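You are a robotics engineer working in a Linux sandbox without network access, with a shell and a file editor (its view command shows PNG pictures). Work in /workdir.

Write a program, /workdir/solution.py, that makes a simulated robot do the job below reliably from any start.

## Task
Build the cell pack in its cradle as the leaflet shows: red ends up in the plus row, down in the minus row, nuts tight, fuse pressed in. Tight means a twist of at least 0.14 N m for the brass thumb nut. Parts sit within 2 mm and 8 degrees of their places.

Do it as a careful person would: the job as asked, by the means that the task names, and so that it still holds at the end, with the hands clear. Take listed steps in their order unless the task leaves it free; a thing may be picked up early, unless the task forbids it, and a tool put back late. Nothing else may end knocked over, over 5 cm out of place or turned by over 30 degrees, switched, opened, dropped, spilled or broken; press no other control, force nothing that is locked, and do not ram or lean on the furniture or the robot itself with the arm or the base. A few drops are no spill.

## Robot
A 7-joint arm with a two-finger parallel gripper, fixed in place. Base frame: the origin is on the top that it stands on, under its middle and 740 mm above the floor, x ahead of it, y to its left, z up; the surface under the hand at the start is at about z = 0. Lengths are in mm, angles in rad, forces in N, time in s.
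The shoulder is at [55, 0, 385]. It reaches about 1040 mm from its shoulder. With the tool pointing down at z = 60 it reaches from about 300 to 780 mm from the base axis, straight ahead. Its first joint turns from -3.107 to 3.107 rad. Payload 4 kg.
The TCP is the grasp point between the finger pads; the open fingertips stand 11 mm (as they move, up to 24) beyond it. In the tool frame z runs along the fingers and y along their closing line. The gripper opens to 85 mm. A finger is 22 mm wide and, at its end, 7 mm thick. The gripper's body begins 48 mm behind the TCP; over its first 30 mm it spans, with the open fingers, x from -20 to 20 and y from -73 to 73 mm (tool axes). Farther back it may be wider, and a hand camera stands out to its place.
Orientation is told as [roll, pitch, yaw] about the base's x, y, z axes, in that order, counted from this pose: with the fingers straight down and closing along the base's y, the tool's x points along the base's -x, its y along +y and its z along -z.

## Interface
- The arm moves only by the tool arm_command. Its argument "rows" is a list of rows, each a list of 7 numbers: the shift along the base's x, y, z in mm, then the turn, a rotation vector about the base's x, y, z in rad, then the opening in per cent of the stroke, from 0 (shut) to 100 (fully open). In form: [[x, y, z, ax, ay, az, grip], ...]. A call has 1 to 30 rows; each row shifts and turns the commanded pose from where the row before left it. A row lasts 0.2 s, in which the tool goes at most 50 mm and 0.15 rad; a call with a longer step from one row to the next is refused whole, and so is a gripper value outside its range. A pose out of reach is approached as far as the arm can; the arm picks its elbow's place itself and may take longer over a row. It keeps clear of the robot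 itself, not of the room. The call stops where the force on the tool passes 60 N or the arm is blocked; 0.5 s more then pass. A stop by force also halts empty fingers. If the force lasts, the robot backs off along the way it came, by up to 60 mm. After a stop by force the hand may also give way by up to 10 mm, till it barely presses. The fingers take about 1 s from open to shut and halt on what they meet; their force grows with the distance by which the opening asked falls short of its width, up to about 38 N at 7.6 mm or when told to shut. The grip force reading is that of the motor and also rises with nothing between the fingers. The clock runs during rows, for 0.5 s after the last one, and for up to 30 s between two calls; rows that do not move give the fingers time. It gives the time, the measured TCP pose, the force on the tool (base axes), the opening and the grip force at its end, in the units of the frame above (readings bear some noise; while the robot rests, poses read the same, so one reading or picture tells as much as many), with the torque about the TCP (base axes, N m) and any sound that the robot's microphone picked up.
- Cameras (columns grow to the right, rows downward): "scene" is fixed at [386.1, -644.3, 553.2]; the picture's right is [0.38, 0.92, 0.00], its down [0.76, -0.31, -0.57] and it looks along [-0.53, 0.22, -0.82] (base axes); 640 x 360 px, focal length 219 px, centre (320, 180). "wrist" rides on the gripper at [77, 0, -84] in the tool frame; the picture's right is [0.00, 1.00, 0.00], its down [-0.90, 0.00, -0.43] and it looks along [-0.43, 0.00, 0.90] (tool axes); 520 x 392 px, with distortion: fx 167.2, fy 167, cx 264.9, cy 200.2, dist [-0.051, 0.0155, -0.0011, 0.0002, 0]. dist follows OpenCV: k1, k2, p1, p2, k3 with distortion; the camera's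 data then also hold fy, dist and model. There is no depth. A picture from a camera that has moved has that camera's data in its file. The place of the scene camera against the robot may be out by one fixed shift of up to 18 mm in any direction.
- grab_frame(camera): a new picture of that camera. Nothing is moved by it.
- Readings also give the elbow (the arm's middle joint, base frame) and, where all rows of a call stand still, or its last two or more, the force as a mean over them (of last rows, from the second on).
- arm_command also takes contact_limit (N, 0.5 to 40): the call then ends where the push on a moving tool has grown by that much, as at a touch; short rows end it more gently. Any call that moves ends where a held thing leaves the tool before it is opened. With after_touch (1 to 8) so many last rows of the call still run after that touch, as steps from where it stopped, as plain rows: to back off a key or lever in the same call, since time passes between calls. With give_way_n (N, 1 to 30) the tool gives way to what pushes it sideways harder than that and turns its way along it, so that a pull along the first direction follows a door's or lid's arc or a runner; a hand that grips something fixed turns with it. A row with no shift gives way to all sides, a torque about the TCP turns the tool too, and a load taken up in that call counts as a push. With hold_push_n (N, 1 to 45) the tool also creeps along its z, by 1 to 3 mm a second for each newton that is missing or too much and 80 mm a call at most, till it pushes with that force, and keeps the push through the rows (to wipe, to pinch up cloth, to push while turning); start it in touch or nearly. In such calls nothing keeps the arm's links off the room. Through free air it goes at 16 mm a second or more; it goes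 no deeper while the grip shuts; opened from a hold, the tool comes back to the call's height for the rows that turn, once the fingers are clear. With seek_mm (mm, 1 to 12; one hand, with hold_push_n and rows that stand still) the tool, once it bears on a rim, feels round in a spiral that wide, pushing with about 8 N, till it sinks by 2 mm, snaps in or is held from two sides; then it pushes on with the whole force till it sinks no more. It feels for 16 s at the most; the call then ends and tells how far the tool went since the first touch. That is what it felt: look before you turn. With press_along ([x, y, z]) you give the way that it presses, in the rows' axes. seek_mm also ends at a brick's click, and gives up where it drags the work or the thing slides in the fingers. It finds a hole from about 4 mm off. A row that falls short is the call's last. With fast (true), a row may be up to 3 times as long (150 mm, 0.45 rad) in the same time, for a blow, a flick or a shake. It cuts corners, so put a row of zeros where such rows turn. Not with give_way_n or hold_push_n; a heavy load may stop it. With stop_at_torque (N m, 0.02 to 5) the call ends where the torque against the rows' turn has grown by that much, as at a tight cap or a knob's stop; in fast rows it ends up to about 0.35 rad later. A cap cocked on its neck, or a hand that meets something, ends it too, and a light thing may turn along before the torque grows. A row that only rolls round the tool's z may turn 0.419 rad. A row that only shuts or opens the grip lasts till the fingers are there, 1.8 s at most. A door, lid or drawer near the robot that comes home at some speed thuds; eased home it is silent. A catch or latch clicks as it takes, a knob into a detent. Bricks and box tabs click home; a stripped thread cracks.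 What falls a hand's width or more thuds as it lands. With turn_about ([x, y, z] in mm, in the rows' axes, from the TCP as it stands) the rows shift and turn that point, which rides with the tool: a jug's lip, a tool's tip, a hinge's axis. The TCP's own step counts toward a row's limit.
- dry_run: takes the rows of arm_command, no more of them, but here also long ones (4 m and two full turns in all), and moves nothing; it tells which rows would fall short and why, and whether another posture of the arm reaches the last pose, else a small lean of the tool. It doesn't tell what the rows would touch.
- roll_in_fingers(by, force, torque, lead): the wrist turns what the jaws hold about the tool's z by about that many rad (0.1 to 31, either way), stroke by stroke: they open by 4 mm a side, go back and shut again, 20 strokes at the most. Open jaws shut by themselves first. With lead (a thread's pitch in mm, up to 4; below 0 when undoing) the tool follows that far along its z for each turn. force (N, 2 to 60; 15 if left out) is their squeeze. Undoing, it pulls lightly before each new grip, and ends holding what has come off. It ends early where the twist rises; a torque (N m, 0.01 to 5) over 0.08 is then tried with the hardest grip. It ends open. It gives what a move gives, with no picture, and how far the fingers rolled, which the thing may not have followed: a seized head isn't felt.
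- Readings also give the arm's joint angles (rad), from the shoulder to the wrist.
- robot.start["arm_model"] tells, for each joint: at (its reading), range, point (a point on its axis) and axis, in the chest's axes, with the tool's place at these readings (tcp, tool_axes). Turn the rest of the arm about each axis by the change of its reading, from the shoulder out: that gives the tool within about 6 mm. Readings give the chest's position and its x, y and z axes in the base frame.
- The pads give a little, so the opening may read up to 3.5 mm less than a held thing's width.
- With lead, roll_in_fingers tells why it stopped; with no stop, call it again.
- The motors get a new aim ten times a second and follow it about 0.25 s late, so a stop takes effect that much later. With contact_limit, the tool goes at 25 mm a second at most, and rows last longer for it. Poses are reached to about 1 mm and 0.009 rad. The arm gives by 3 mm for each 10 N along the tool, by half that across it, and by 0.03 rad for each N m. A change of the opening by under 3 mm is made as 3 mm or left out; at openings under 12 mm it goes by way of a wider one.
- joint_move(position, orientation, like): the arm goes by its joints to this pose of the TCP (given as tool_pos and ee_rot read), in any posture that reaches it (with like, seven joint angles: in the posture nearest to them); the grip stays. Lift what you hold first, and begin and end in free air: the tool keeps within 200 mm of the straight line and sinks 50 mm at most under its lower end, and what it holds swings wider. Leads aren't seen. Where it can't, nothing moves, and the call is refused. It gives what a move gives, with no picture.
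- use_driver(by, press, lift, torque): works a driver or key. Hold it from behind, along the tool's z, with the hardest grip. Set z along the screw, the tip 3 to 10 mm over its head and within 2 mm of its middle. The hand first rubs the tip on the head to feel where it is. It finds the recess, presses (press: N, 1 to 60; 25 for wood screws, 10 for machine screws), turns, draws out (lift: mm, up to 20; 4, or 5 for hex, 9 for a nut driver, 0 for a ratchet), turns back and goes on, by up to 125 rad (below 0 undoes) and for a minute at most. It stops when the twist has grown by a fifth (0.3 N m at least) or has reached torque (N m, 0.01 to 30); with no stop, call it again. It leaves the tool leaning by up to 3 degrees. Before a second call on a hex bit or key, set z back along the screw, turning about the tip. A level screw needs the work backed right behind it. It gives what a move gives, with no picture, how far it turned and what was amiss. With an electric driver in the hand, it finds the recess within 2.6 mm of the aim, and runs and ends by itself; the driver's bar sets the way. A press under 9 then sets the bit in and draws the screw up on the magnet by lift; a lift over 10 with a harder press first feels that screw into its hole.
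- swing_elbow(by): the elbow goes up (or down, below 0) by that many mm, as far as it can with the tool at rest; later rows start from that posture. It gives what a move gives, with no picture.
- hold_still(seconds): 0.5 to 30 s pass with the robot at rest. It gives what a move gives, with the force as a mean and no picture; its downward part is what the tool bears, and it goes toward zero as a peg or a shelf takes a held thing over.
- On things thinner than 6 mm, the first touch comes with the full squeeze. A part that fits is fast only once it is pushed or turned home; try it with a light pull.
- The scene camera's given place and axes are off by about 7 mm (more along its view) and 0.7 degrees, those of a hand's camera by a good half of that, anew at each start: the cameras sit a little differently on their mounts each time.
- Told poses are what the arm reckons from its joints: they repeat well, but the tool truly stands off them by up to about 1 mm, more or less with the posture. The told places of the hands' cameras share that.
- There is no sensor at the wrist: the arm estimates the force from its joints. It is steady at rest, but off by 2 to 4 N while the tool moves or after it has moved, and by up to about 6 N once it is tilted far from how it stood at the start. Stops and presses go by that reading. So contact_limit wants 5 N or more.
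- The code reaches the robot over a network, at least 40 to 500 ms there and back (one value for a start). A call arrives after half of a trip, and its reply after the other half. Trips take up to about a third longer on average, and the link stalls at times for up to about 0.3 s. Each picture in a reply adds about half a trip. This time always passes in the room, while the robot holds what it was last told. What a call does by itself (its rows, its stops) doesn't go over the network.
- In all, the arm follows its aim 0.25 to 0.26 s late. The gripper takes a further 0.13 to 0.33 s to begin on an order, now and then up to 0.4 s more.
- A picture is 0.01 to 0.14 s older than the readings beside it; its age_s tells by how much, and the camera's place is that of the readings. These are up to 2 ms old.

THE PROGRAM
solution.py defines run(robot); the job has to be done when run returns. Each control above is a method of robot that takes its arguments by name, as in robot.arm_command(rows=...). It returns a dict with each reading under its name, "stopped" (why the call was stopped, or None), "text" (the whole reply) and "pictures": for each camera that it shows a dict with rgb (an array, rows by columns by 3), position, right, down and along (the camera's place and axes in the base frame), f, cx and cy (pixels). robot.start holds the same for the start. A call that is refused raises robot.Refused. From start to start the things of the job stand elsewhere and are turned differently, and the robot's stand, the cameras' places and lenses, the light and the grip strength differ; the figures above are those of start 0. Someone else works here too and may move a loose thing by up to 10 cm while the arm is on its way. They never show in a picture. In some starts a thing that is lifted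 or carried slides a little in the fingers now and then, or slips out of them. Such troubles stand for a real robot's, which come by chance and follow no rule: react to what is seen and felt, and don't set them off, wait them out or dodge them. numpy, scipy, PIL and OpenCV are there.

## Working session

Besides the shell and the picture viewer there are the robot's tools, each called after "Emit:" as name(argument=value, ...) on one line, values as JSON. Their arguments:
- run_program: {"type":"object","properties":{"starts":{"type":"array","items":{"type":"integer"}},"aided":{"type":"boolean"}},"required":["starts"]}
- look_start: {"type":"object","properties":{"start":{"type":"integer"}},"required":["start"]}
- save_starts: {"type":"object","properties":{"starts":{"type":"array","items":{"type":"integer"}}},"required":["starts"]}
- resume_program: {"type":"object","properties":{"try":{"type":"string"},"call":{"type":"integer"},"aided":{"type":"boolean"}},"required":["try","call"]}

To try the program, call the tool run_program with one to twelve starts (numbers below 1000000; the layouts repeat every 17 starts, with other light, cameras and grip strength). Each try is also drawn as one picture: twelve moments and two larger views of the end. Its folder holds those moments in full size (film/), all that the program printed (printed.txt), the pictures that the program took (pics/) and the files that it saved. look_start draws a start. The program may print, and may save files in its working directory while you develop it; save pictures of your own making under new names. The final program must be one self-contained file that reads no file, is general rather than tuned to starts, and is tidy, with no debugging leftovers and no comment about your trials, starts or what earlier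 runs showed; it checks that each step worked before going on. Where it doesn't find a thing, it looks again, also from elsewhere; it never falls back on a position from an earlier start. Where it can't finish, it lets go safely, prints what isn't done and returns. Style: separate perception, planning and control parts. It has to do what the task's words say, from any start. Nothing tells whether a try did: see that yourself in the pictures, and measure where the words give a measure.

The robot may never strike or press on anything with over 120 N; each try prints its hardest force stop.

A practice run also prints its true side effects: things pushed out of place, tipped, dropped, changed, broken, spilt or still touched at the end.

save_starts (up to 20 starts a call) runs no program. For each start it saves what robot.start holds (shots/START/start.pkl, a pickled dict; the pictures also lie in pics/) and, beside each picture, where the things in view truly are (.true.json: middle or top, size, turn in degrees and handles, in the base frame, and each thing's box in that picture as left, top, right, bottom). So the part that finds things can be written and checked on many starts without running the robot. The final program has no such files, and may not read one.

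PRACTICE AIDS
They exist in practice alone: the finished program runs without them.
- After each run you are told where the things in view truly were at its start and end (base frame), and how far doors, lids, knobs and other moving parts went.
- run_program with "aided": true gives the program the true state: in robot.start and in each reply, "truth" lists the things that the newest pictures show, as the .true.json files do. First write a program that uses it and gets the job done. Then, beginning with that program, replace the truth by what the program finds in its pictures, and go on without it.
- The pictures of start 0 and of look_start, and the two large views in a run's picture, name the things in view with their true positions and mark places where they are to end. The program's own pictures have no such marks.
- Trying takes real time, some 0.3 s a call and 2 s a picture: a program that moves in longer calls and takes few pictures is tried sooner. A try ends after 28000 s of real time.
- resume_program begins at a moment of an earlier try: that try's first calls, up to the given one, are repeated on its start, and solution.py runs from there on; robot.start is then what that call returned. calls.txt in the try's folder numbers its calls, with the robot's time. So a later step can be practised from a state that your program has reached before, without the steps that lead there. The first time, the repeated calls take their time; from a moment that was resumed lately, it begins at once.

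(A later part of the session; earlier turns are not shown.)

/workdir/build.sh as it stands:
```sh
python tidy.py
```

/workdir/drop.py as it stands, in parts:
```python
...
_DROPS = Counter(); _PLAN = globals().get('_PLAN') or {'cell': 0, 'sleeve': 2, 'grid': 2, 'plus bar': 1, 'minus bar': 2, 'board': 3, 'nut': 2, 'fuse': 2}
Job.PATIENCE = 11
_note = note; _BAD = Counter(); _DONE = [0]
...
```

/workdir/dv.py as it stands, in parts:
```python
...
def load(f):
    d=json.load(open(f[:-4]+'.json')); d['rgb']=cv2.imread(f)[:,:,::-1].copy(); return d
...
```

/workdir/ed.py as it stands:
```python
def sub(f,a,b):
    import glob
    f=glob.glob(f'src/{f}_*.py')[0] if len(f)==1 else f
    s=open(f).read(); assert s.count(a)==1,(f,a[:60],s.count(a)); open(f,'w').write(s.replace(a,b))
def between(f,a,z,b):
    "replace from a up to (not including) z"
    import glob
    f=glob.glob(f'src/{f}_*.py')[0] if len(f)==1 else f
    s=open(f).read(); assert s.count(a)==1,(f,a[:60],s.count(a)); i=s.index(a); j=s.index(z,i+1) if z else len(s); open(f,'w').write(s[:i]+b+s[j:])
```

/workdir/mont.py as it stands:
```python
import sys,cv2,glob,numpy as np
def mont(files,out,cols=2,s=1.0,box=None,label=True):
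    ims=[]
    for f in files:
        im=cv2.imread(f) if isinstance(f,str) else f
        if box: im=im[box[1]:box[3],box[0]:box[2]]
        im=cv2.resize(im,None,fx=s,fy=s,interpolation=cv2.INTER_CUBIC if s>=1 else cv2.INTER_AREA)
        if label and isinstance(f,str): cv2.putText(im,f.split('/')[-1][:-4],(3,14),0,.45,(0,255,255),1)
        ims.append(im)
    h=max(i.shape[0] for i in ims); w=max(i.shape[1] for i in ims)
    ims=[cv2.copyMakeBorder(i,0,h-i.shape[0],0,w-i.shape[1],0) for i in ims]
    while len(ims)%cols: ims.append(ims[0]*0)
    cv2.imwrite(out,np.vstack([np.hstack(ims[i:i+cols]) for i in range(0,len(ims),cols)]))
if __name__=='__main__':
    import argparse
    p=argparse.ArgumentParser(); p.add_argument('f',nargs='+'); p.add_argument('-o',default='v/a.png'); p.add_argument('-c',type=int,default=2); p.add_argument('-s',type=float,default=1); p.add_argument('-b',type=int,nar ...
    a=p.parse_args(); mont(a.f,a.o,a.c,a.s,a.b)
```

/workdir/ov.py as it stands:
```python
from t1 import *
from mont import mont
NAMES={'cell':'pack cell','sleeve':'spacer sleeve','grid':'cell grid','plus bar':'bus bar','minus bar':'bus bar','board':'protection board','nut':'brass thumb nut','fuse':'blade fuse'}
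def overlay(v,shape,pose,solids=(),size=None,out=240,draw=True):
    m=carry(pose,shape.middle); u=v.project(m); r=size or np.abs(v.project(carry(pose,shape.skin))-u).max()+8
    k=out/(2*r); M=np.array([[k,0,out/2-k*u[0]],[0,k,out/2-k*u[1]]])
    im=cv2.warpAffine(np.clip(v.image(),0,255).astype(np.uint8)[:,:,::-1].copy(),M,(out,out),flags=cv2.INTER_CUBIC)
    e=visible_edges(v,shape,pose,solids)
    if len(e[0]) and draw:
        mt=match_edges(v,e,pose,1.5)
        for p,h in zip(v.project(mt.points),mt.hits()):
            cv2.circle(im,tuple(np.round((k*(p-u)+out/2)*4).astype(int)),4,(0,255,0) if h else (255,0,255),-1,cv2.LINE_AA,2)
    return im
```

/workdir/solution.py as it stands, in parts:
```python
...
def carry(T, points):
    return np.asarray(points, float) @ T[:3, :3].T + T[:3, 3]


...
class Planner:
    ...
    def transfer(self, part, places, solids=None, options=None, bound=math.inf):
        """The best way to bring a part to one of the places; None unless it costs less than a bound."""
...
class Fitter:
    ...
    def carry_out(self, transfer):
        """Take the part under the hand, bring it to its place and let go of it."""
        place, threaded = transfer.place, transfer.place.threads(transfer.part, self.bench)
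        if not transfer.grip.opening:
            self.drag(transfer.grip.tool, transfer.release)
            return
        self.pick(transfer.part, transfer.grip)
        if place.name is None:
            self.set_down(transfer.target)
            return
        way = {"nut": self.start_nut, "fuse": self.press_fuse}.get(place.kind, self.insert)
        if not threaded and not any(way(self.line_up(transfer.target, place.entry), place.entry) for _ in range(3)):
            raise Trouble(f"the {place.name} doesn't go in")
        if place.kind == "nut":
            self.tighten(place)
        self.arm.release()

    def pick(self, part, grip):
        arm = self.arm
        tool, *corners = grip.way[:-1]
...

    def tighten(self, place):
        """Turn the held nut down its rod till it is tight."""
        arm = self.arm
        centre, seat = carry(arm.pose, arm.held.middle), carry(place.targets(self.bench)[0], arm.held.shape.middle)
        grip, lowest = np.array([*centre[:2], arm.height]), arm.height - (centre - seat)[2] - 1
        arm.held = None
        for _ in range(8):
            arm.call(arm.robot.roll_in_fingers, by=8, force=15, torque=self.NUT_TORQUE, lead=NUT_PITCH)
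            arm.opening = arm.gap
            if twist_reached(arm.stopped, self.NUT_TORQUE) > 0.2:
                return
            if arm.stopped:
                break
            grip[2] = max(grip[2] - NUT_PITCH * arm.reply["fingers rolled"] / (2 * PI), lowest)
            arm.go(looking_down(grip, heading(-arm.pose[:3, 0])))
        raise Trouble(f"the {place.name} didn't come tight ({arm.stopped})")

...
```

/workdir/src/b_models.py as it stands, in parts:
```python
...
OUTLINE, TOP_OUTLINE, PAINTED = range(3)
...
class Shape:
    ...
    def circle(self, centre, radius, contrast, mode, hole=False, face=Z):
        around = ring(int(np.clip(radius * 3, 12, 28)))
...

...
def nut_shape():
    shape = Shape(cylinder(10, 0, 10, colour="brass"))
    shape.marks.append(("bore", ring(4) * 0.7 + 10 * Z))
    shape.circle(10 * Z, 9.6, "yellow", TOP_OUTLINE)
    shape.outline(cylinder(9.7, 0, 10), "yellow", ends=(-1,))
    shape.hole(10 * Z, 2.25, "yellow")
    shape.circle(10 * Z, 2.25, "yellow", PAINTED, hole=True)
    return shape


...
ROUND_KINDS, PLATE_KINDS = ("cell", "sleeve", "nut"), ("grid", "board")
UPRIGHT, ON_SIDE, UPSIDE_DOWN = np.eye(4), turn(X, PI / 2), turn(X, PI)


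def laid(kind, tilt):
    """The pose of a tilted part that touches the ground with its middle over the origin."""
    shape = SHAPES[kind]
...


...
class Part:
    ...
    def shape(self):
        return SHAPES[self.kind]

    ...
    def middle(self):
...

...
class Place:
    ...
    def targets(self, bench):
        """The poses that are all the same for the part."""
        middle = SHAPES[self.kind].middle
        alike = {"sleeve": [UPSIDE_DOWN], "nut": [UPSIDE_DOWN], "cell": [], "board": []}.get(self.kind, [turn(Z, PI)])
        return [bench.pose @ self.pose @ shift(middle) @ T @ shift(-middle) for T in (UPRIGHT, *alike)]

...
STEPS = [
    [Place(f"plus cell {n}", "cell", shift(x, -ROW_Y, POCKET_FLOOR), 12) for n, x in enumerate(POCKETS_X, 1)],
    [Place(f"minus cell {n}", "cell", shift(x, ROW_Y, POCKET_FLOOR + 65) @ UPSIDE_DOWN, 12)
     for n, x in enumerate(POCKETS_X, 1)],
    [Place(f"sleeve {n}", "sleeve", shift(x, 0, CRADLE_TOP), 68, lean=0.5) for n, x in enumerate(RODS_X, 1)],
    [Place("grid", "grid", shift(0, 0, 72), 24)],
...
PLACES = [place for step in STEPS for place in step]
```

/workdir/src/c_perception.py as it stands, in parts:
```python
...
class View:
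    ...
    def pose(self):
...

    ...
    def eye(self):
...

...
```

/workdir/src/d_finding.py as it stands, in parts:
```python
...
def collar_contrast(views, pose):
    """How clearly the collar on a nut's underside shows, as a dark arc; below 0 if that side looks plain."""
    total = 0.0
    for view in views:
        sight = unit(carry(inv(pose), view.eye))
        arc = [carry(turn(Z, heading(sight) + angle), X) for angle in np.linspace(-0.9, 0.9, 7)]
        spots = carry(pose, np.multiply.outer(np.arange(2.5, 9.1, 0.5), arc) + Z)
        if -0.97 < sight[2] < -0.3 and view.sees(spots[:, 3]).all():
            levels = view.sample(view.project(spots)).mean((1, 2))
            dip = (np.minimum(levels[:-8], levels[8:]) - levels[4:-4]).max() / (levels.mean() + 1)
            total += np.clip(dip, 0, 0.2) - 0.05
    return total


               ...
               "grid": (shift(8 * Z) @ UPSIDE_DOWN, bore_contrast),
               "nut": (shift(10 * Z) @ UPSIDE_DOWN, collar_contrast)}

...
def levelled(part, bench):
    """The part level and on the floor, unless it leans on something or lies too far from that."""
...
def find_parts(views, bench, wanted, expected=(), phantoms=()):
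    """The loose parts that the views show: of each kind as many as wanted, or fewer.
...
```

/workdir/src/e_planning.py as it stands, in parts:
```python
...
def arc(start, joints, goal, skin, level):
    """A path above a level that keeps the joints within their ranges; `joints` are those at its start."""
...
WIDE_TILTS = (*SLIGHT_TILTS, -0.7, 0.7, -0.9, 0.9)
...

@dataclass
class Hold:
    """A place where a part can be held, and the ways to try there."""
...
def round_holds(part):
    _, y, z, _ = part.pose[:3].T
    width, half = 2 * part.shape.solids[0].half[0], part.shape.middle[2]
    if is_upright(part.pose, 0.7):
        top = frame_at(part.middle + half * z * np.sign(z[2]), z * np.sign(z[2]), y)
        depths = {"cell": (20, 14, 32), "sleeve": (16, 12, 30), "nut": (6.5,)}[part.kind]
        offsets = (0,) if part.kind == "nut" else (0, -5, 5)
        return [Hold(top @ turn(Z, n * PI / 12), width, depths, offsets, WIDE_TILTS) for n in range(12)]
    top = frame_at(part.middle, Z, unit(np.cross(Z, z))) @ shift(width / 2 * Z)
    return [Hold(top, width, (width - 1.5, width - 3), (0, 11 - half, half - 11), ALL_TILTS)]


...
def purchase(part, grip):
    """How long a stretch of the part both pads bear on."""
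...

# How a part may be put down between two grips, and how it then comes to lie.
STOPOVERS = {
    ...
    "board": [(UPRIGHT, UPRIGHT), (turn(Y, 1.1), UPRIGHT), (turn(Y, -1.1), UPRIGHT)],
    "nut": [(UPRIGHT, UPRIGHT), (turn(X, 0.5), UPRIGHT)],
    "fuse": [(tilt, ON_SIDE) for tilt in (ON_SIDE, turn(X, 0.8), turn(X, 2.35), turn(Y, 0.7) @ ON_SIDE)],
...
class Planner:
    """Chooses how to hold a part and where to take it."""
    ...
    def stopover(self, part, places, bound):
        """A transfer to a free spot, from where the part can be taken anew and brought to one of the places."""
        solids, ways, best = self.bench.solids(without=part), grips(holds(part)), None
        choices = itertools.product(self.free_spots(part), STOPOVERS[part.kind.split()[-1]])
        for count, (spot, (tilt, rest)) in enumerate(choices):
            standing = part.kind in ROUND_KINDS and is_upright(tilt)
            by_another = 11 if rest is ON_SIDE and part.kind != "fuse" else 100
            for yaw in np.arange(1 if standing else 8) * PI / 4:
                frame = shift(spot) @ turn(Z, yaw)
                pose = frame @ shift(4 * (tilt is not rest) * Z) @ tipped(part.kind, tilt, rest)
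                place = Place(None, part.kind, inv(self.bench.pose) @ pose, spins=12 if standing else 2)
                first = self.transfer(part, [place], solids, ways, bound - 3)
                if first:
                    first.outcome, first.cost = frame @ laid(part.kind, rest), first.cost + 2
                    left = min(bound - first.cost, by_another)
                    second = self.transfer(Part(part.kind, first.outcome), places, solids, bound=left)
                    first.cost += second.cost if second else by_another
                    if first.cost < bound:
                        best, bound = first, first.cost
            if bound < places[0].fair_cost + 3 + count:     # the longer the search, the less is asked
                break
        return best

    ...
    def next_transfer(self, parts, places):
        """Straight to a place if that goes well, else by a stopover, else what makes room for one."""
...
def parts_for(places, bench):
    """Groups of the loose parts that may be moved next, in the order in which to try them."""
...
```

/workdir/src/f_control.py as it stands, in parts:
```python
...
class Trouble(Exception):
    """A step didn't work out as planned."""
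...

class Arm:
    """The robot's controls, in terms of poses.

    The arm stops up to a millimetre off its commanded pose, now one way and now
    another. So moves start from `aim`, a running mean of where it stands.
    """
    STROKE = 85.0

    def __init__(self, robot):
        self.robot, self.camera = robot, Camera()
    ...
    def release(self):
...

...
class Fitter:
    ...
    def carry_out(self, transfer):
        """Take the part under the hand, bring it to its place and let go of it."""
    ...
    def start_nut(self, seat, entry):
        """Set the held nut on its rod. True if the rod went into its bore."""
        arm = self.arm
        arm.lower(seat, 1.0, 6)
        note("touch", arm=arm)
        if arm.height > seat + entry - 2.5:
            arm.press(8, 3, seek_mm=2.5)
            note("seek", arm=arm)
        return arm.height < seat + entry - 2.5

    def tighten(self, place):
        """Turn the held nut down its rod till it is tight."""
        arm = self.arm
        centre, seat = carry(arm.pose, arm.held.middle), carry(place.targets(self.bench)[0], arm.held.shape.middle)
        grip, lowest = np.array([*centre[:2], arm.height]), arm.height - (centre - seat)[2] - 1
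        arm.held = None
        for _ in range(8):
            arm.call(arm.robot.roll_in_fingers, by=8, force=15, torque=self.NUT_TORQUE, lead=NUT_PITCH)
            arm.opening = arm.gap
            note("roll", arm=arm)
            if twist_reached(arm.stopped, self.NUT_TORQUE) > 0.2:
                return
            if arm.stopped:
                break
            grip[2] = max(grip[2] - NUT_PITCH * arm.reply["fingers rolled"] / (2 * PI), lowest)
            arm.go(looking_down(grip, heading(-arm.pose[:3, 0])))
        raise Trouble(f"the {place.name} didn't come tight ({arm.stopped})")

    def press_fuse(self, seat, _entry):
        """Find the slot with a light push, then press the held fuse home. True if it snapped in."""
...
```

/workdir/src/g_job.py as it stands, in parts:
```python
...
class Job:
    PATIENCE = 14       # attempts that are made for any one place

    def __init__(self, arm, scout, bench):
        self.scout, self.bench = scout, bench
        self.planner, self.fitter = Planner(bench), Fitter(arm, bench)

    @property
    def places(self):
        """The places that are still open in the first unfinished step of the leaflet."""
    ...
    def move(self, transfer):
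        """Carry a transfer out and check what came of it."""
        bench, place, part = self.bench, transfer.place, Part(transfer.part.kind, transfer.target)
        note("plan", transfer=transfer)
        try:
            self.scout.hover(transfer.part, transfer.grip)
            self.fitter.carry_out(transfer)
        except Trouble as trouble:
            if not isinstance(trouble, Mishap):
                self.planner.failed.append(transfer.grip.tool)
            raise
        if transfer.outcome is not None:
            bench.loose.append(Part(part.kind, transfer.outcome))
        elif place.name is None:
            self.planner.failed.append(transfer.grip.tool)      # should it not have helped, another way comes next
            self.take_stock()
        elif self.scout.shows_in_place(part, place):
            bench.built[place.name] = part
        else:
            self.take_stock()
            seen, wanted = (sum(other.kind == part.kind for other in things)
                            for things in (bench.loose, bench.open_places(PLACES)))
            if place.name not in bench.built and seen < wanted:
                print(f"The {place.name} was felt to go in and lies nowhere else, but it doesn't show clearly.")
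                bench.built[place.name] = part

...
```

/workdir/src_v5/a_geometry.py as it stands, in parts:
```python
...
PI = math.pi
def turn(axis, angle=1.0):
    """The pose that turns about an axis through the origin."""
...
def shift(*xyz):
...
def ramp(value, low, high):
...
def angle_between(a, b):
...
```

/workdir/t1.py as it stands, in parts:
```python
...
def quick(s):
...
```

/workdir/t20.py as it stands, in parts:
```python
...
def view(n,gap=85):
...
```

```bash
cd /workdir; python - <<'EOF'
from ed import *
sub('d', '''"""How clearly the collar on a nut's underside shows, as a dark arc; below 0 if that side looks plain."""''',
         '''"""How clearly the collar on a nut's underside shows, as a dark arc. In some light it doesn't show at all."""''')
sub('d', 'total += np.clip(dip, 0, 0.2) - 0.05', 'total += ramp(dip, 0.07, 0.2)')
sub('d', '"nut": (shift(10 * Z) @ UPSIDE_DOWN, collar_contrast)}', '"nut": (NUT_OVER, collar_contrast)}')
sub('b', '''UPRIGHT, ON_SIDE, UPSIDE_DOWN = np.eye(4), turn(X, PI / 2), turn(X, PI)
''', '''UPRIGHT, ON_SIDE, UPSIDE_DOWN = np.eye(4), turn(X, PI / 2), turn(X, PI)
NUT_OVER = shift(10 * Z) @ UPSIDE_DOWN      # a nut turned over where it lies
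''')
sub('b', '''    shape.circle(10 * Z, 2.25, "yellow", PAINTED, hole=True)
''', '''    shape.circle(10 * Z, 2.25, "yellow", PAINTED, hole=True)
    shape.circle(0 * Z, 2.25, "yellow", PAINTED, hole=True, face=-Z)
''')
sub('b', '''{"sleeve": [UPSIDE_DOWN], "nut": [UPSIDE_DOWN], "cell": [], "board": []}''', '''{"sleeve": [UPSIDE_DOWN], "nut": [], "cell": [], "board": []}''')
sub('e', '''"nut": [(UPRIGHT, UPRIGHT), (turn(X, 0.5), UPRIGHT)],''', '''"nut": [(UPRIGHT, UPRIGHT), (turn(X, 0.5), UPRIGHT), (ON_SIDE, ON_SIDE)],''')
sub('f', '''class Arm:
    """The robot's''', '''class WrongWayUp(Trouble):
    """A nut doesn't take the thread of its rod, which it only does collar first."""


class Arm:
    """The robot's''')
sub('f', '''            note("seek", arm=arm)
        return arm.height < seat + entry - 2.5
''', '''            note("seek", arm=arm)
        if arm.height < seat + 1.5:
            raise WrongWayUp("the nut slides over the thread")
        return arm.height < seat + entry - 2.5
''')
sub('f', '''        grip, lowest = np.array([*centre[:2], arm.height]), arm.height - (centre - seat)[2] - 1
        arm.held = None
        for _ in range(8):
''', '''        travel = max((centre - seat)[2], 0)
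        grip, lowest = np.array([*centre[:2], arm.height]), arm.height - travel - 1
        arm.held = None
        for _ in range(round(travel) + 3):      # each call is good for about a millimetre
''')
sub('f', '''            if arm.stopped:
                break
            grip[2]''', '''            if arm.stopped:
                raise Trouble(f"the {place.name} didn't come tight ({arm.stopped})")
            grip[2]''')
sub('f', '''        raise Trouble(f"the {place.name} didn't come tight ({arm.stopped})")

    def press_fuse''', '''        raise WrongWayUp("the nut turns and turns")

    def press_fuse''')
sub('g', '''            self.fitter.carry_out(transfer)
        except Trouble as trouble:
''', '''            self.fitter.carry_out(transfer)
        except WrongWayUp as trouble:
            print(f"Turning it over: {trouble}.")
            self.scout.arm.release()
            bench.loose.append(Part(part.kind, part.pose @ NUT_OVER))
            return
        except Trouble as trouble:
''')
sub('g', 'PATIENCE = 14 ', 'PATIENCE = 11 ')
EOF
cat > t21.py <<'EOF'
from ov import *
import pickle
def note(*a,**k): pass
def one(a):
    s,where=a
    cam,vs,b=quick(s); parts=[levelled(Part(*p),b) for p in pickle.load(open(f'v/parts{s}.pkl','rb'))]
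    for pl in PLACES[:-3]: b.built[pl.name]=Part(pl.kind,pl.targets(b)[0])
    nuts=[p for p in parts if p.kind=='nut']; places=list(STEPS[-2])
    b.loose=[p for p in parts if p.kind=='fuse']+nuts[:1]
    b.built[places[1-where%2].name]=Part('nut',places[1-where%2].targets(b)[0]); places=[places[where%2]]
    b.loose[-1]=Part('nut',(places[0].targets(b)[0] if where<2 else nuts[where%2].pose)@NUT_OVER)
    P=Planner(b); out=[]; t=time.time()
    for n in range(5):
        tr=None
        for g in parts_for(places,b):
            tr=P.next_transfer(g,places)
            if tr: break
        if not tr: out.append('NONE'); break
        b.loose.remove(tr.part); an=np.degrees([angle_between(tr.grip.tool[:3,2],-Z),angle_between(tr.release[:3,2],-Z)])
        out.append(('' if tr.place.name else 'STAGE')+'%.1f(%d/%d)z%.1f p%.1f'%(tr.cost,*an.round(),tr.target[2,2],purchase(tr.part,tr.grip)))
        if tr.place.name: break
        b.loose.append(Part('nut',tr.target if tr.outcome is None else tr.outcome))
    return '%d %d %s %.0fs'%(s,where,' '.join(out),time.time()-t)
if __name__=='__main__':
    from multiprocessing import Pool
    with Pool(2) as P:
        for r in P.imap(one,[(3,1),(3,0),(3,2),(0,0),(14,1),(8,3)]): print(r,flush=True)
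EOF
export OMP_NUM_THREADS=1 OPENBLAS_NUM_THREADS=1; timeout 240 python t21.py
```

```text
3 1 STAGE0.7(0/0)z-1.0 p8.2 STAGE0.5(0/0)z-1.0 p8.2 STAGE0.5(0/0)z-1.0 p8.2 STAGE0.5(0/0)z-1.0 p8.2 STAGE0.5(0/0)z-1.0 p8.2 43s
3 0 STAGE0.7(0/0)z-1.0 p8.2 STAGE0.5(0/0)z-1.0 p8.2 STAGE0.5(0/0)z-1.0 p8.2 STAGE0.5(0/0)z-1.0 p8.2 STAGE0.5(0/0)z-1.0 p8.2 41s
3 2 STAGE0.5(0/0)z-1.0 p7.2 STAGE0.5(0/0)z-1.0 p8.2 STAGE0.5(0/0)z-1.0 p8.2 STAGE0.5(0/0)z-1.0 p8.2 STAGE0.5(0/0)z-1.0 p8.2 41s
0 0 STAGE0.6(0/0)z-1.0 p7.2 STAGE0.5(0/0)z-1.0 p8.2 STAGE0.5(0/0)z-1.0 p8.2 STAGE0.5(0/0)z-1.0 p8.2 STAGE0.5(0/0)z-1.0 p8.2 45s
14 1 STAGE0.6(0/0)z-1.0 p8.2 STAGE0.5(0/0)z-1.0 p8.2 STAGE0.5(0/0)z-1.0 p8.2 STAGE0.5(0/0)z-1.0 p8.2 STAGE0.5(0/0)z-1.0 p8.2 39s
8 3 STAGE0.5(0/0)z-1.0 p8.2 STAGE0.5(0/0)z-1.0 p8.2 STAGE0.5(0/0)z-1.0 p8.2 STAGE0.5(0/0)z-1.0 p8.2 STAGE0.5(0/0)z-1.0 p8.2 42s
```

```bash
cd /workdir; python - <<'EOF'
from ed import *
between('e', '# How a part may be put down between two grips', '@dataclass\nclass Transfer', '''# How a part may be let go between two grips, how it then comes to lie, and how far it sinks first.
STOPOVERS = {
    "cell": [(UPRIGHT, UPRIGHT, 0), (UPSIDE_DOWN, UPSIDE_DOWN, 0), (ON_SIDE, ON_SIDE, 0)],
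    "sleeve": [(UPRIGHT, UPRIGHT, 0), (ON_SIDE, ON_SIDE, 0)],
    "grid": [(UPRIGHT, UPRIGHT, 0), (turn(Y, 1.1), UPRIGHT, 4)],
    "bar": [(turn(X, 0.4), UPRIGHT, 4), (turn(X, 0.9), UPRIGHT, 4), (turn(X, 2.35), ON_SIDE, 4)],
    "board": [(UPRIGHT, UPRIGHT, 0), (turn(Y, 1.1), UPRIGHT, 4), (turn(Y, -1.1), UPRIGHT, 4)],
    "nut": [(UPRIGHT, UPRIGHT, 0), (turn(X, 0.5), UPRIGHT, 4), (turn(X, 0.9), UPRIGHT, 9), (turn(X, 0.9), UPRIGHT, 16)],
    "fuse": [(ON_SIDE, ON_SIDE, 0),
             *[(tilt, ON_SIDE, 4) for tilt in (turn(X, 0.8), turn(X, 2.35), turn(Y, 0.7) @ ON_SIDE)]],
}


''')
sub('e', 'for count, (spot, (tilt, rest)) in enumerate(choices):', 'for count, (spot, (tilt, rest, drop)) in enumerate(choices):')
sub('e', 'shift(4 * (tilt is not rest) * Z) @ tipped', 'shift(drop * Z) @ tipped')
sub('e', 'first.outcome, first.cost = frame @ laid(part.kind, rest), first.cost + 2', 'first.outcome, first.cost = frame @ laid(part.kind, rest), first.cost + 2 + max(drop - 4, 0) / 4')
sub('e', '''        depths = {"cell": (20, 14, 32), "sleeve": (16, 12, 30), "nut": (6.5,)}[part.kind]
        offsets = (0,) if part.kind == "nut" else (0, -5, 5)
        return [Hold(top @ turn(Z, n * PI / 12), width, depths, offsets, WIDE_TILTS) for n in range(12)]
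''', '''        depths = {"cell": (20, 14, 32), "sleeve": (16, 12, 30), "nut": (6.5,)}[part.kind]
        offsets, tilts = (0,) if part.kind == "nut" else (0, -5, 5), WIDE_TILTS
        if part.kind == "nut" and z[2] < 0:     # leaning far, so that the hand can turn it over
            depths, tilts = (8,), (0, *np.ravel([(-tilt, tilt) for tilt in (0.9, 1.0, 1.1, 1.25)]))
        return [Hold(top @ turn(Z, n * PI / 12), width, depths, offsets, tilts) for n in range(12)]
''')
EOF
grep -n -A3 "^# How a part may be let go" src/e_planning.py | head -3; grep -c "^class Transfer" src/e_planning.py; grep -B2 "^class Transfer" src/e_planning.py
sed -i 's/for n in range(5):/for n in range(3):/; s/tr.target\[2,2\],purchase/tr.target[2,2]*0+Part("nut",tr.target).skin[:,2].min(),purchase/' t21.py
export OMP_NUM_THREADS=1 OPENBLAS_NUM_THREADS=1; timeout 240 python t21.py
```

```text
365:# How a part may be let go between two grips, how it then comes to lie, and how far it sinks first.
366-STOPOVERS = {
367-    "cell": [(UPRIGHT, UPRIGHT, 0), (UPSIDE_DOWN, UPSIDE_DOWN, 0), (ON_SIDE, ON_SIDE, 0)],
1

@dataclass
class Transfer:
3 1 STAGE15.9(72/57)z25.9 p8.1 0.7(0/0)z87.0 p8.2 4s
3 0 STAGE15.9(72/57)z26.0 p9.2 0.8(0/0)z87.0 p8.2 3s
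3 2 STAGE1.0(0/0)z10.0 p8.4 STAGE18.6(52/77)z25.9 p9.5 0.8(0/0)z87.0 p8.2 7s
0 0 STAGE15.8(63/65)z25.9 p8.8 0.7(0/0)z87.0 p7.2 6s
14 1 STAGE15.7(63/65)z25.9 p9.8 0.7(0/0)z87.0 p8.2 4s
8 3 STAGE1.0(0/0)z10.0 p9.3 STAGE0.9(0/0)z10.0 p9.3 STAGE0.9(0/0)z10.0 p9.3 9s
```

```bash
cd /workdir; python - <<'EOF'
from ed import *
sub('e', '''    "nut": [(UPRIGHT, UPRIGHT, 0), (turn(X, 0.5), UPRIGHT, 4), (turn(X, 0.9), UPRIGHT, 9), (turn(X, 0.9), UPRIGHT, 16)],
''', '''    "nut": [(UPRIGHT, UPRIGHT, 0), *[(turn(X, roll), UPRIGHT, drop) for roll, drop in ((0.5, 4), (0.9, 15), (0.9, 24))]],
''')
sub('e', '''    "nut": [(UPRIGHT, UPRIGHT, 0), *[(turn(X, roll), UPRIGHT, drop) for roll, drop in ((0.5, 4), (0.9, 15), (0.9, 24))]],
''', '''    "nut": [(UPRIGHT, UPRIGHT, 0), (turn(X, 0.5), UPRIGHT, 4), *[(turn(X, 0.9), UPRIGHT, drop) for drop in (15, 24)]],
''')
sub('e', 'depths, tilts = (8,), (0, *np.ravel([(-tilt, tilt) for tilt in (0.9, 1.0, 1.1, 1.25)]))', 'depths, tilts = (8,), (0, *(side * tilt for tilt in (0.9, 1.0, 1.1, 1.25) for side in (-1, 1)))')
EOF
sed -i 's/\[(3,1),(3,0),(3,2),(0,0),(14,1),(8,3)\]/[(3,1),(3,2),(8,3),(0,2),(14,3),(5,2),(12,3),(1,1)]/' t21.py
export OMP_NUM_THREADS=1 OPENBLAS_NUM_THREADS=1; timeout 240 python t21.py; sh build.sh; cat res.py
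```

```text
3 1 STAGE15.8(72/57)z24.9 p8.1 0.7(0/0)z87.0 p8.2 4s
3 2 STAGE23.3(72/57)z33.9 p8.1 0.8(0/0)z87.0 p8.2 5s
8 3 STAGE1.0(0/0)z10.0 p9.3 STAGE0.9(0/0)z10.0 p9.3 STAGE0.9(0/0)z10.0 p9.3 10s
0 2 STAGE23.0(72/57)z33.9 p9.2 0.7(0/0)z87.0 p8.2 3s
14 3 STAGE18.6(72/57)z33.9 p9.2 0.7(0/0)z87.0 p8.2 4s
5 2 STAGE1.3(0/0)z10.0 p8.4 STAGE17.7(52/77)z33.9 p10.1 0.7(0/0)z87.0 p8.2 5s
12 3 STAGE25.7(72/57)z33.9 p8.1 0.7(0/0)z87.0 p8.2 5s
1 1 STAGE15.4(52/77)z24.9 p9.5 0.7(0/0)z87.0 p7.2 4s
2201 lines; long: [] trailing: []
never read: ['run']
undefined: []
unused in press_fuse {'_entry'}
# usage: res.py RUN NAME [STOP] [extra.py]: builds solution.py that resumes at the checkpoint
import sys,pickle,base64,glob
f=open(glob.glob(f'runs/{sys.argv[1]}*')[0]+'/states.pkl','rb'); S=[]
try:
    while 1: S.append(pickle.load(f))
except EOFError: pass
c=[s for s in S if s['name']==sys.argv[2] or str(s['call'])==sys.argv[2]]
if not c: print([(s['name'],s['call']) for s in S]); sys.exit()
s=c[0]; src=''.join(open(g).read() for g in sorted(glob.glob('src/[a-y]_*.py')))
src+=f"\n_STATE={base64.b64encode(pickle.dumps(s))!r}\n"
if len(sys.argv)>3 and sys.argv[3]!='-': src+=f"_STOP={sys.argv[3]!r}\n"
if len(sys.argv)>4: src+=open(sys.argv[4]).read()
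open('solution.py','w').write(src); print('call',s['call'])
```

```bash
cd /workdir; sed -n '1,/^for s in range(17)/p' t20.py | head -n -1 > t22.py; sed -n "/^R='runs/,/^vs=\[view/p" t20.py >> t22.py; cat >> t22.py <<'EOF'
for pl in PLACES[:-3]: b.built[pl.name]=Part(pl.kind,pl.targets(b)[0])
b.loose=find_parts([view(n) for n in grabs if 346<=n<=360],b,Counter(nut=2,fuse=1))
for p in b.loose: print(p.kind,p.middle.round(1),p.pose[:3,2].round(2),round(p.score,2))
st=dict(pose=b.pose,loose=[(p.kind,p.pose,p.score) for p in b.loose],built={n:(p.kind,p.pose) for n,p in b.built.items()},mount=cam.mount_error,gains=cam.gains,opening=85.0,call=360,name='nut 1',failed=[])
pickle.dump(st,open(R+'states.pkl','wb'))
EOF
timeout 100 python t22.py; cat > lim.py <<'EOF'

_note = note; _BAD = [0, 0]
def note(tag, **k):
    _note(tag, **k)
    if tag == 'plan': _BAD[1] += 1
    if tag == 'trouble': _BAD[0] += 1
    if tag == 'checkpoint' and (_BAD[0] >= 3 or _BAD[1] >= 6 or 'nut 2' in k['job'].bench.built and 'nut 1' in k['job'].bench.built): print('DEV STOP'); raise SystemExit
EOF
python res.py 028_start105 360 fuse lim.py
```

```text
0.9448217317487266 [329.57268732 255.62463316   0.        ]
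fuse [565.3 285.4  12.6] [-0.52 -0.85 -0.  ] 0.9
nut [353.9 439.6  15. ] [-0. -0.  1.] 0.77
nut [447.9 315.3  15. ] [ 0. -0.  1.] 0.75
call 360
```

Emit:
resume_program(try="028_start105", call=360)

```text
start 105: the program ran to its end; ended at 1406 s after 92 calls; force stops 0; side effects: none; picture: runs/029_start105/film.png
truly, at the start (base frame, mm): pack cell middle [235.0, 161.0, 43.0], turned -120.0 degrees; pack cell middle [144.0, 251.0, 43.0], turned 0.0 degrees; pack cell middle [186.0, 209.0, 43.0], turned 0.0 degrees; pack cell middle [60.0, 286.0, 43.0], turned 69.0 degrees; pack cell middle [474.0, 209.0, 43.0], turned 0.0 degrees; pack cell middle [750.0, 209.0, 9.0], turned 94.0 degrees; pack cell middle [304.0, 197.0, 43.0], turned 74.0 degrees; pack cell middle [516.0, 251.0, 43.0], turned 0.0 degrees; spacer sleeve middle [85.0, 220.0, 32.0], turned 0.0 degrees; bus bar middle [155.0, 300.0, 18.0], turned 25.0 degrees; spacer sleeve middle [618.0, 187.0, 32.0], turned -67.0 degrees; bus bar middle [170.0, 444.0, 18.0], turned -167.0 degrees; cell grid middle [324.0, 388.0, 23.0], turned -20.0 degrees; protection board middle [505.0, 385.0, 23.0], turned -5.0 degrees; brass thumb nut middle [354.0, 440.0, 15.0], turned 118.0 degrees; brass thumb nut middle [483.0, 309.0, 15.0], turned -131.0 degrees
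truly, at the end (base frame, mm): pack cell middle [318.0, 270.0, 49.0], turned -74.0 degrees; pack cell middle [364.0, 270.0, 49.0], turned 120.0 degrees; pack cell middle [295.0, 270.0, 49.0], turned -25.0 degrees; pack cell middle [341.0, 270.0, 49.0], turned -38.0 degrees; bus bar middle [330.0, 240.0, 89.0], turned -1.0 degrees; spacer sleeve middle [271.0, 255.0, 50.0], turned -80.0 degrees; bus bar middle [330.0, 270.0, 89.0], turned -180.0 degrees; cell grid middle [330.0, 255.0, 78.0], turned 0.0 degrees; protection board middle [330.0, 255.0, 90.0], turned 0.0 degrees; brass thumb nut middle [272.0, 255.0, 92.0], turned 23.0 degrees; brass thumb nut middle [388.0, 255.0, 92.0], turned 15.0 degrees; blade fuse middle [565.0, 286.0, 13.0], turned -34.0 degrees; cell holder middle [330.0, 255.0, 53.0], turned 0.0 degrees; cell pack work board middle [330.0, 305.0, 13.0], turned 0.0 degrees; cell pack leaflet middle [299.0, 578.0, 133.0], turned -1.0 degrees; yellow small plug middle [-51.0, 206.0, 9.0], turned -180.0 degrees
Turning it over: the nut slides over the thread.
```

```bash
cd /workdir; sh build.sh; cut -c1-200 runs/029_start105/log.txt
```

```text
2201 lines; long: [] trailing: []
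never read: ['run']
undefined: []
unused in press_fuse {'_entry'}

PLAN nut 2 [447.9 315.3 15.0] cost 0.74 tilt 0.00 0.00 twist 0.11 -0.66 #360
hover score 0.87 [-0.4 0.4 -0.0][-0 -0 0]
shut [-0.6 0.2 -0.0][-1 -1 1]  F[3.2 0.3 2.1] Tz 0.05 gap 19.2 t 830.4 #364 
slide 0.43 -> 0.46 drop -0.8
hand share 0.43 [-0.0 -0.3 -0.0][0 -0 -0] seat [0.3 0.2] #366
touch [-0.1 0.0 -0.1][0 0 3]  F[1.5 1.9 3.0] Tz 0.06 gap 19.2 t 840.9 #369 
inspect score 0.89 [0.0 0.6 -1.6][58 1 22]

PLAN STAGE nut [387.6 256.2 90.4] cost 16.05 tilt 1.00 1.24 twist -0.38 2.68 #377
elbow 76 -> 7 [0.449, 0.709, -0.305, 1.95, 0.389, 0.541, 1.34] [0.3 0.2 0.1][-0 -0 2]  F[1.6 1.4 1.6] Tz -0.01 gap 84.8 t 864.7 #378 
hover score 0.73 [0.8 -0.9 -0.0][-0 0 -0]
shut [-0.2 -0.4 -0.5][-1 2 0]  F[0.3 1.4 1.1] Tz 0.34 gap 20.0 t 879.1 #384 
slide 0.62 -> 0.71 drop -1.0
hand share 0.62 [0.0 0.4 -0.0][-0 0 0] seat [0.4 0.2] #387
set down [0.6 1.2 0.7][8 -17 -4] row 9: CONTACT F[1.7 -1.0 2.7] Tz -0.23 gap 19.7 t 893.9 #390 
elbow 52 -> 5 [0.752, 1.14, -0.201, 1.26, -0.367, 1.477, 2.269] [-0.4 -0.2 -0.5][-1 6 1]  F[0.2 1.8 -0.8] Tz 0.16 gap 85.3 t 901.7 #394 
inspect score 0.86 [1.6 -1.7 0.9][-26 -17 -20]

PLAN nut 2 [221.3 413.9 15.0] cost 0.74 tilt 0.00 0.00 twist 0.09 -0.66 #402
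elbow 64 -> 5 [1.41, 0.73, 0.309, 1.868, -0.363, 0.6, -1.372] [-0.1 0.1 -0.0][0 -1 -3]  F[1.0 2.4 0.6] Tz 0.01 gap 85.3 t 919.3 #403 
hover score 0.89 [-0.3 -0.3 -0.0][-0 0 0]
shut [0.5 0.6 -0.2][-2 1 1]  F[1.5 2.1 4.2] Tz 0.03 gap 19.2 t 931.6 #407 
slide 0.06 -> 0.22 drop -3.3
hand share 0.06 [-0.0 0.4 -0.0][0 -0 -0] seat [0.2 0.4] #409
touch [-0.2 0.4 7.8][2 -2 2] row 8: CONTACT F[0.3 2.5 2.1] Tz -0.04 gap 19.2 t 941.8 #412 
seek [0.6 -1.5 4.4][2 -1 15]  F[-0.7 -0.1 11.2] Tz -0.18 gap 19.2 t 959.2 #413 {'the tool went since the first touch': [0.6, -1.7, -3.5]}
roll [-0.4 -1.3 2.5][-6 -8 -1715]  F[0.6 1.8 0.0] Tz 0.05 gap 28.9 t 993.5 #414 {'fingers rolled': 7.994, 'strokes': 4}
roll [-0.5 -1.5 2.9][12 -4 -295]  F[0.5 2.2 1.7] Tz 0.13 gap 28.9 t 1039.0 #416 {'fingers rolled': 7.994, 'strokes': 4}
roll [-0.8 -2.2 2.6][6 11 -2008]  F[2.9 2.4 1.0] Tz -0.06 gap 28.4 t 1074.8 #418 {'fingers rolled': 7.994, 'strokes': 4}
roll [-0.9 -1.8 0.4][-3 2 -586]  F[0.0 2.6 2.2] Tz 0.01 gap 28.9 t 1119.9 #420 {'fingers rolled': 7.994, 'strokes': 4}
roll [-0.2 -2.0 0.3][-3 0 -139] the twist at the wrist rose to the torque asked for F[0.8 3.8 1.4] Tz 0.04 gap 28.9 t 1163.1 #422 {'fingers rolled': 6.405, 'strokes': 5}
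after score 0.46 [-0.6 -0.2 0.2][-1 0 -0]

PLAN nut 1 [353.9 439.6 15.0] cost 0.78 tilt 0.00 0.00 twist -0.21 -0.88 #425
hover score 0.70 [-0.4 0.4 -0.0][-0 0 -0]
shut [-0.2 -0.5 -0.6][6 -0 3]  F[2.0 4.1 0.8] Tz 0.0 gap 19.2 t 1177.7 #429 
slide 0.06 -> 0.22 drop -4.7
hand share 0.06 [0.0 -0.2 -0.0][0 -0 -0] seat [0.1 -0.4] #431
touch [-0.3 0.0 5.3][1 -1 -2] row 9: CONTACT F[0.3 2.1 3.2] Tz -0.1 gap 18.9 t 1187.1 #434 
roll [0.3 -1.7 4.1][16 5 -1721]  F[1.8 2.7 2.2] Tz 0.02 gap 28.9 t 1221.4 #435 {'fingers rolled': 7.994, 'strokes': 4}
roll [0.5 -0.9 4.4][1 9 -296]  F[1.9 3.4 0.4] Tz -0.13 gap 28.4 t 1266.1 #437 {'fingers rolled': 7.994, 'strokes': 4}
roll [0.2 -1.6 1.6][9 4 -2017]  F[2.1 4.0 1.2] Tz -0.05 gap 28.9 t 1302.0 #439 {'fingers rolled': 7.994, 'strokes': 4}
roll [0.0 -1.1 1.8][2 9 -587]  F[0.9 3.4 0.6] Tz -0.1 gap 28.4 t 1347.4 #441 {'fingers rolled': 7.994, 'strokes': 4}
roll [0.4 -1.1 1.4][-2 13 -0] the twist at the wrist rose to the torque asked for F[1.2 2.9 0.3] Tz 0.07 gap 28.4 t 1389.8 #443 {'fingers rolled': 6.405, 'strokes': 5}
after score 0.34 [-1.0 -0.9 0.2][-0 -0 0]
after3 score 0.72 [-0.4 -0.9 0.2][-20 8 -0]
```

```bash
cd /workdir; python - <<'EOF'
from ed import *
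sub('f', '''        if arm.height < seat + 1.5:
            raise WrongWayUp("the nut slides over the thread")
''', '')
sub('f', '''        if place.kind == "nut":
            self.tighten(place)
''', '''        if place.kind == "nut":
            seat = transfer.release[2, 3]
            if not threaded and self.arm.height < seat + 1.5:
                raise WrongWayUp("the nut slides over the thread")
            self.tighten(place, seat)
''')
between('f', '    def tighten(self, place):', '        arm.held = None\n        for _ in range(round', '''    def tighten(self, place, seat):
        """Turn the held nut down its rod till it is tight; the TCP is then about at the height of `seat`."""
        arm = self.arm
        grip = np.array([*carry(arm.pose, arm.held.middle)[:2], arm.height])
        travel = np.clip(arm.height - seat, 0, 6)
''')
sub('f', '(2 * PI), lowest)', '(2 * PI), seat - 1)')
EOF
sh build.sh; python -c "import solution"; sed -n '/    def carry_out/,/    def pick/p;/    def start_nut/,/    def press_fuse/p;/    def move(self, transfer)/,/if transfer.outcome/p' solution.py; grep -n -i -E "note\(|debug|trial|start [0-9]|run [0-9]|pickle|open\(" solution.py; cp solution.py sol_final_a.py; cp -r src src_v6
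```

```text
2201 lines; long: [] trailing: []
never read: ['run']
undefined: []
unused in press_fuse {'_entry'}
    def carry_out(self, transfer):
        """Take the part under the hand, bring it to its place and let go of it."""
        place, threaded = transfer.place, transfer.place.threads(transfer.part, self.bench)
        if not transfer.grip.opening:
            self.drag(transfer.grip.tool, transfer.release)
            return
        self.pick(transfer.part, transfer.grip)
        if place.name is None:
            self.set_down(transfer.target)
            return
        way = {"nut": self.start_nut, "fuse": self.press_fuse}.get(place.kind, self.insert)
        if not threaded and not any(way(self.line_up(transfer.target, place.entry), place.entry) for _ in range(3)):
            raise Trouble(f"the {place.name} doesn't go in")
        if place.kind == "nut":
            seat = transfer.release[2, 3]
            if not threaded and self.arm.height < seat + 1.5:
                raise WrongWayUp("the nut slides over the thread")
            self.tighten(place, seat)
        self.arm.release()

    def pick(self, part, grip):
    def start_nut(self, seat, entry):
        """Set the held nut on its rod. True if the rod went into its bore."""
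        arm = self.arm
        arm.lower(seat, 1.0, 6)
        if arm.height > seat + entry - 2.5:
            arm.press(8, 3, seek_mm=2.5)
        return arm.height < seat + entry - 2.5

    def tighten(self, place, seat):
        """Turn the held nut down its rod till it is tight; the TCP is then about at the height of `seat`."""
        arm = self.arm
        grip = np.array([*carry(arm.pose, arm.held.middle)[:2], arm.height])
        travel = np.clip(arm.height - seat, 0, 6)
        arm.held = None
        for _ in range(round(travel) + 3):      # each call is good for about a millimetre
            arm.call(arm.robot.roll_in_fingers, by=8, force=15, torque=self.NUT_TORQUE, lead=NUT_PITCH)
            arm.opening = arm.gap
            if twist_reached(arm.stopped, self.NUT_TORQUE) > 0.2:
                return
            if arm.stopped:
                raise Trouble(f"the {place.name} didn't come tight ({arm.stopped})")
            grip[2] = max(grip[2] - NUT_PITCH * arm.reply["fingers rolled"] / (2 * PI), seat - 1)
            arm.go(looking_down(grip, heading(-arm.pose[:3, 0])))
        raise WrongWayUp("the nut turns and turns")

    def press_fuse(self, seat, _entry):
    def move(self, transfer):
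        """Carry a transfer out and check what came of it."""
        bench, place, part = self.bench, transfer.place, Part(transfer.part.kind, transfer.target)
        try:
            self.scout.hover(transfer.part, transfer.grip)
            self.fitter.carry_out(transfer)
        except WrongWayUp as trouble:
            print(f"Turning it over: {trouble}.")
            self.scout.arm.release()
            bench.loose.append(Part(part.kind, part.pose @ NUT_OVER))
            return
        except Trouble as trouble:
            if not isinstance(trouble, Mishap):
                self.planner.failed.append(transfer.grip.tool)
            raise
        if transfer.outcome is not None:
```

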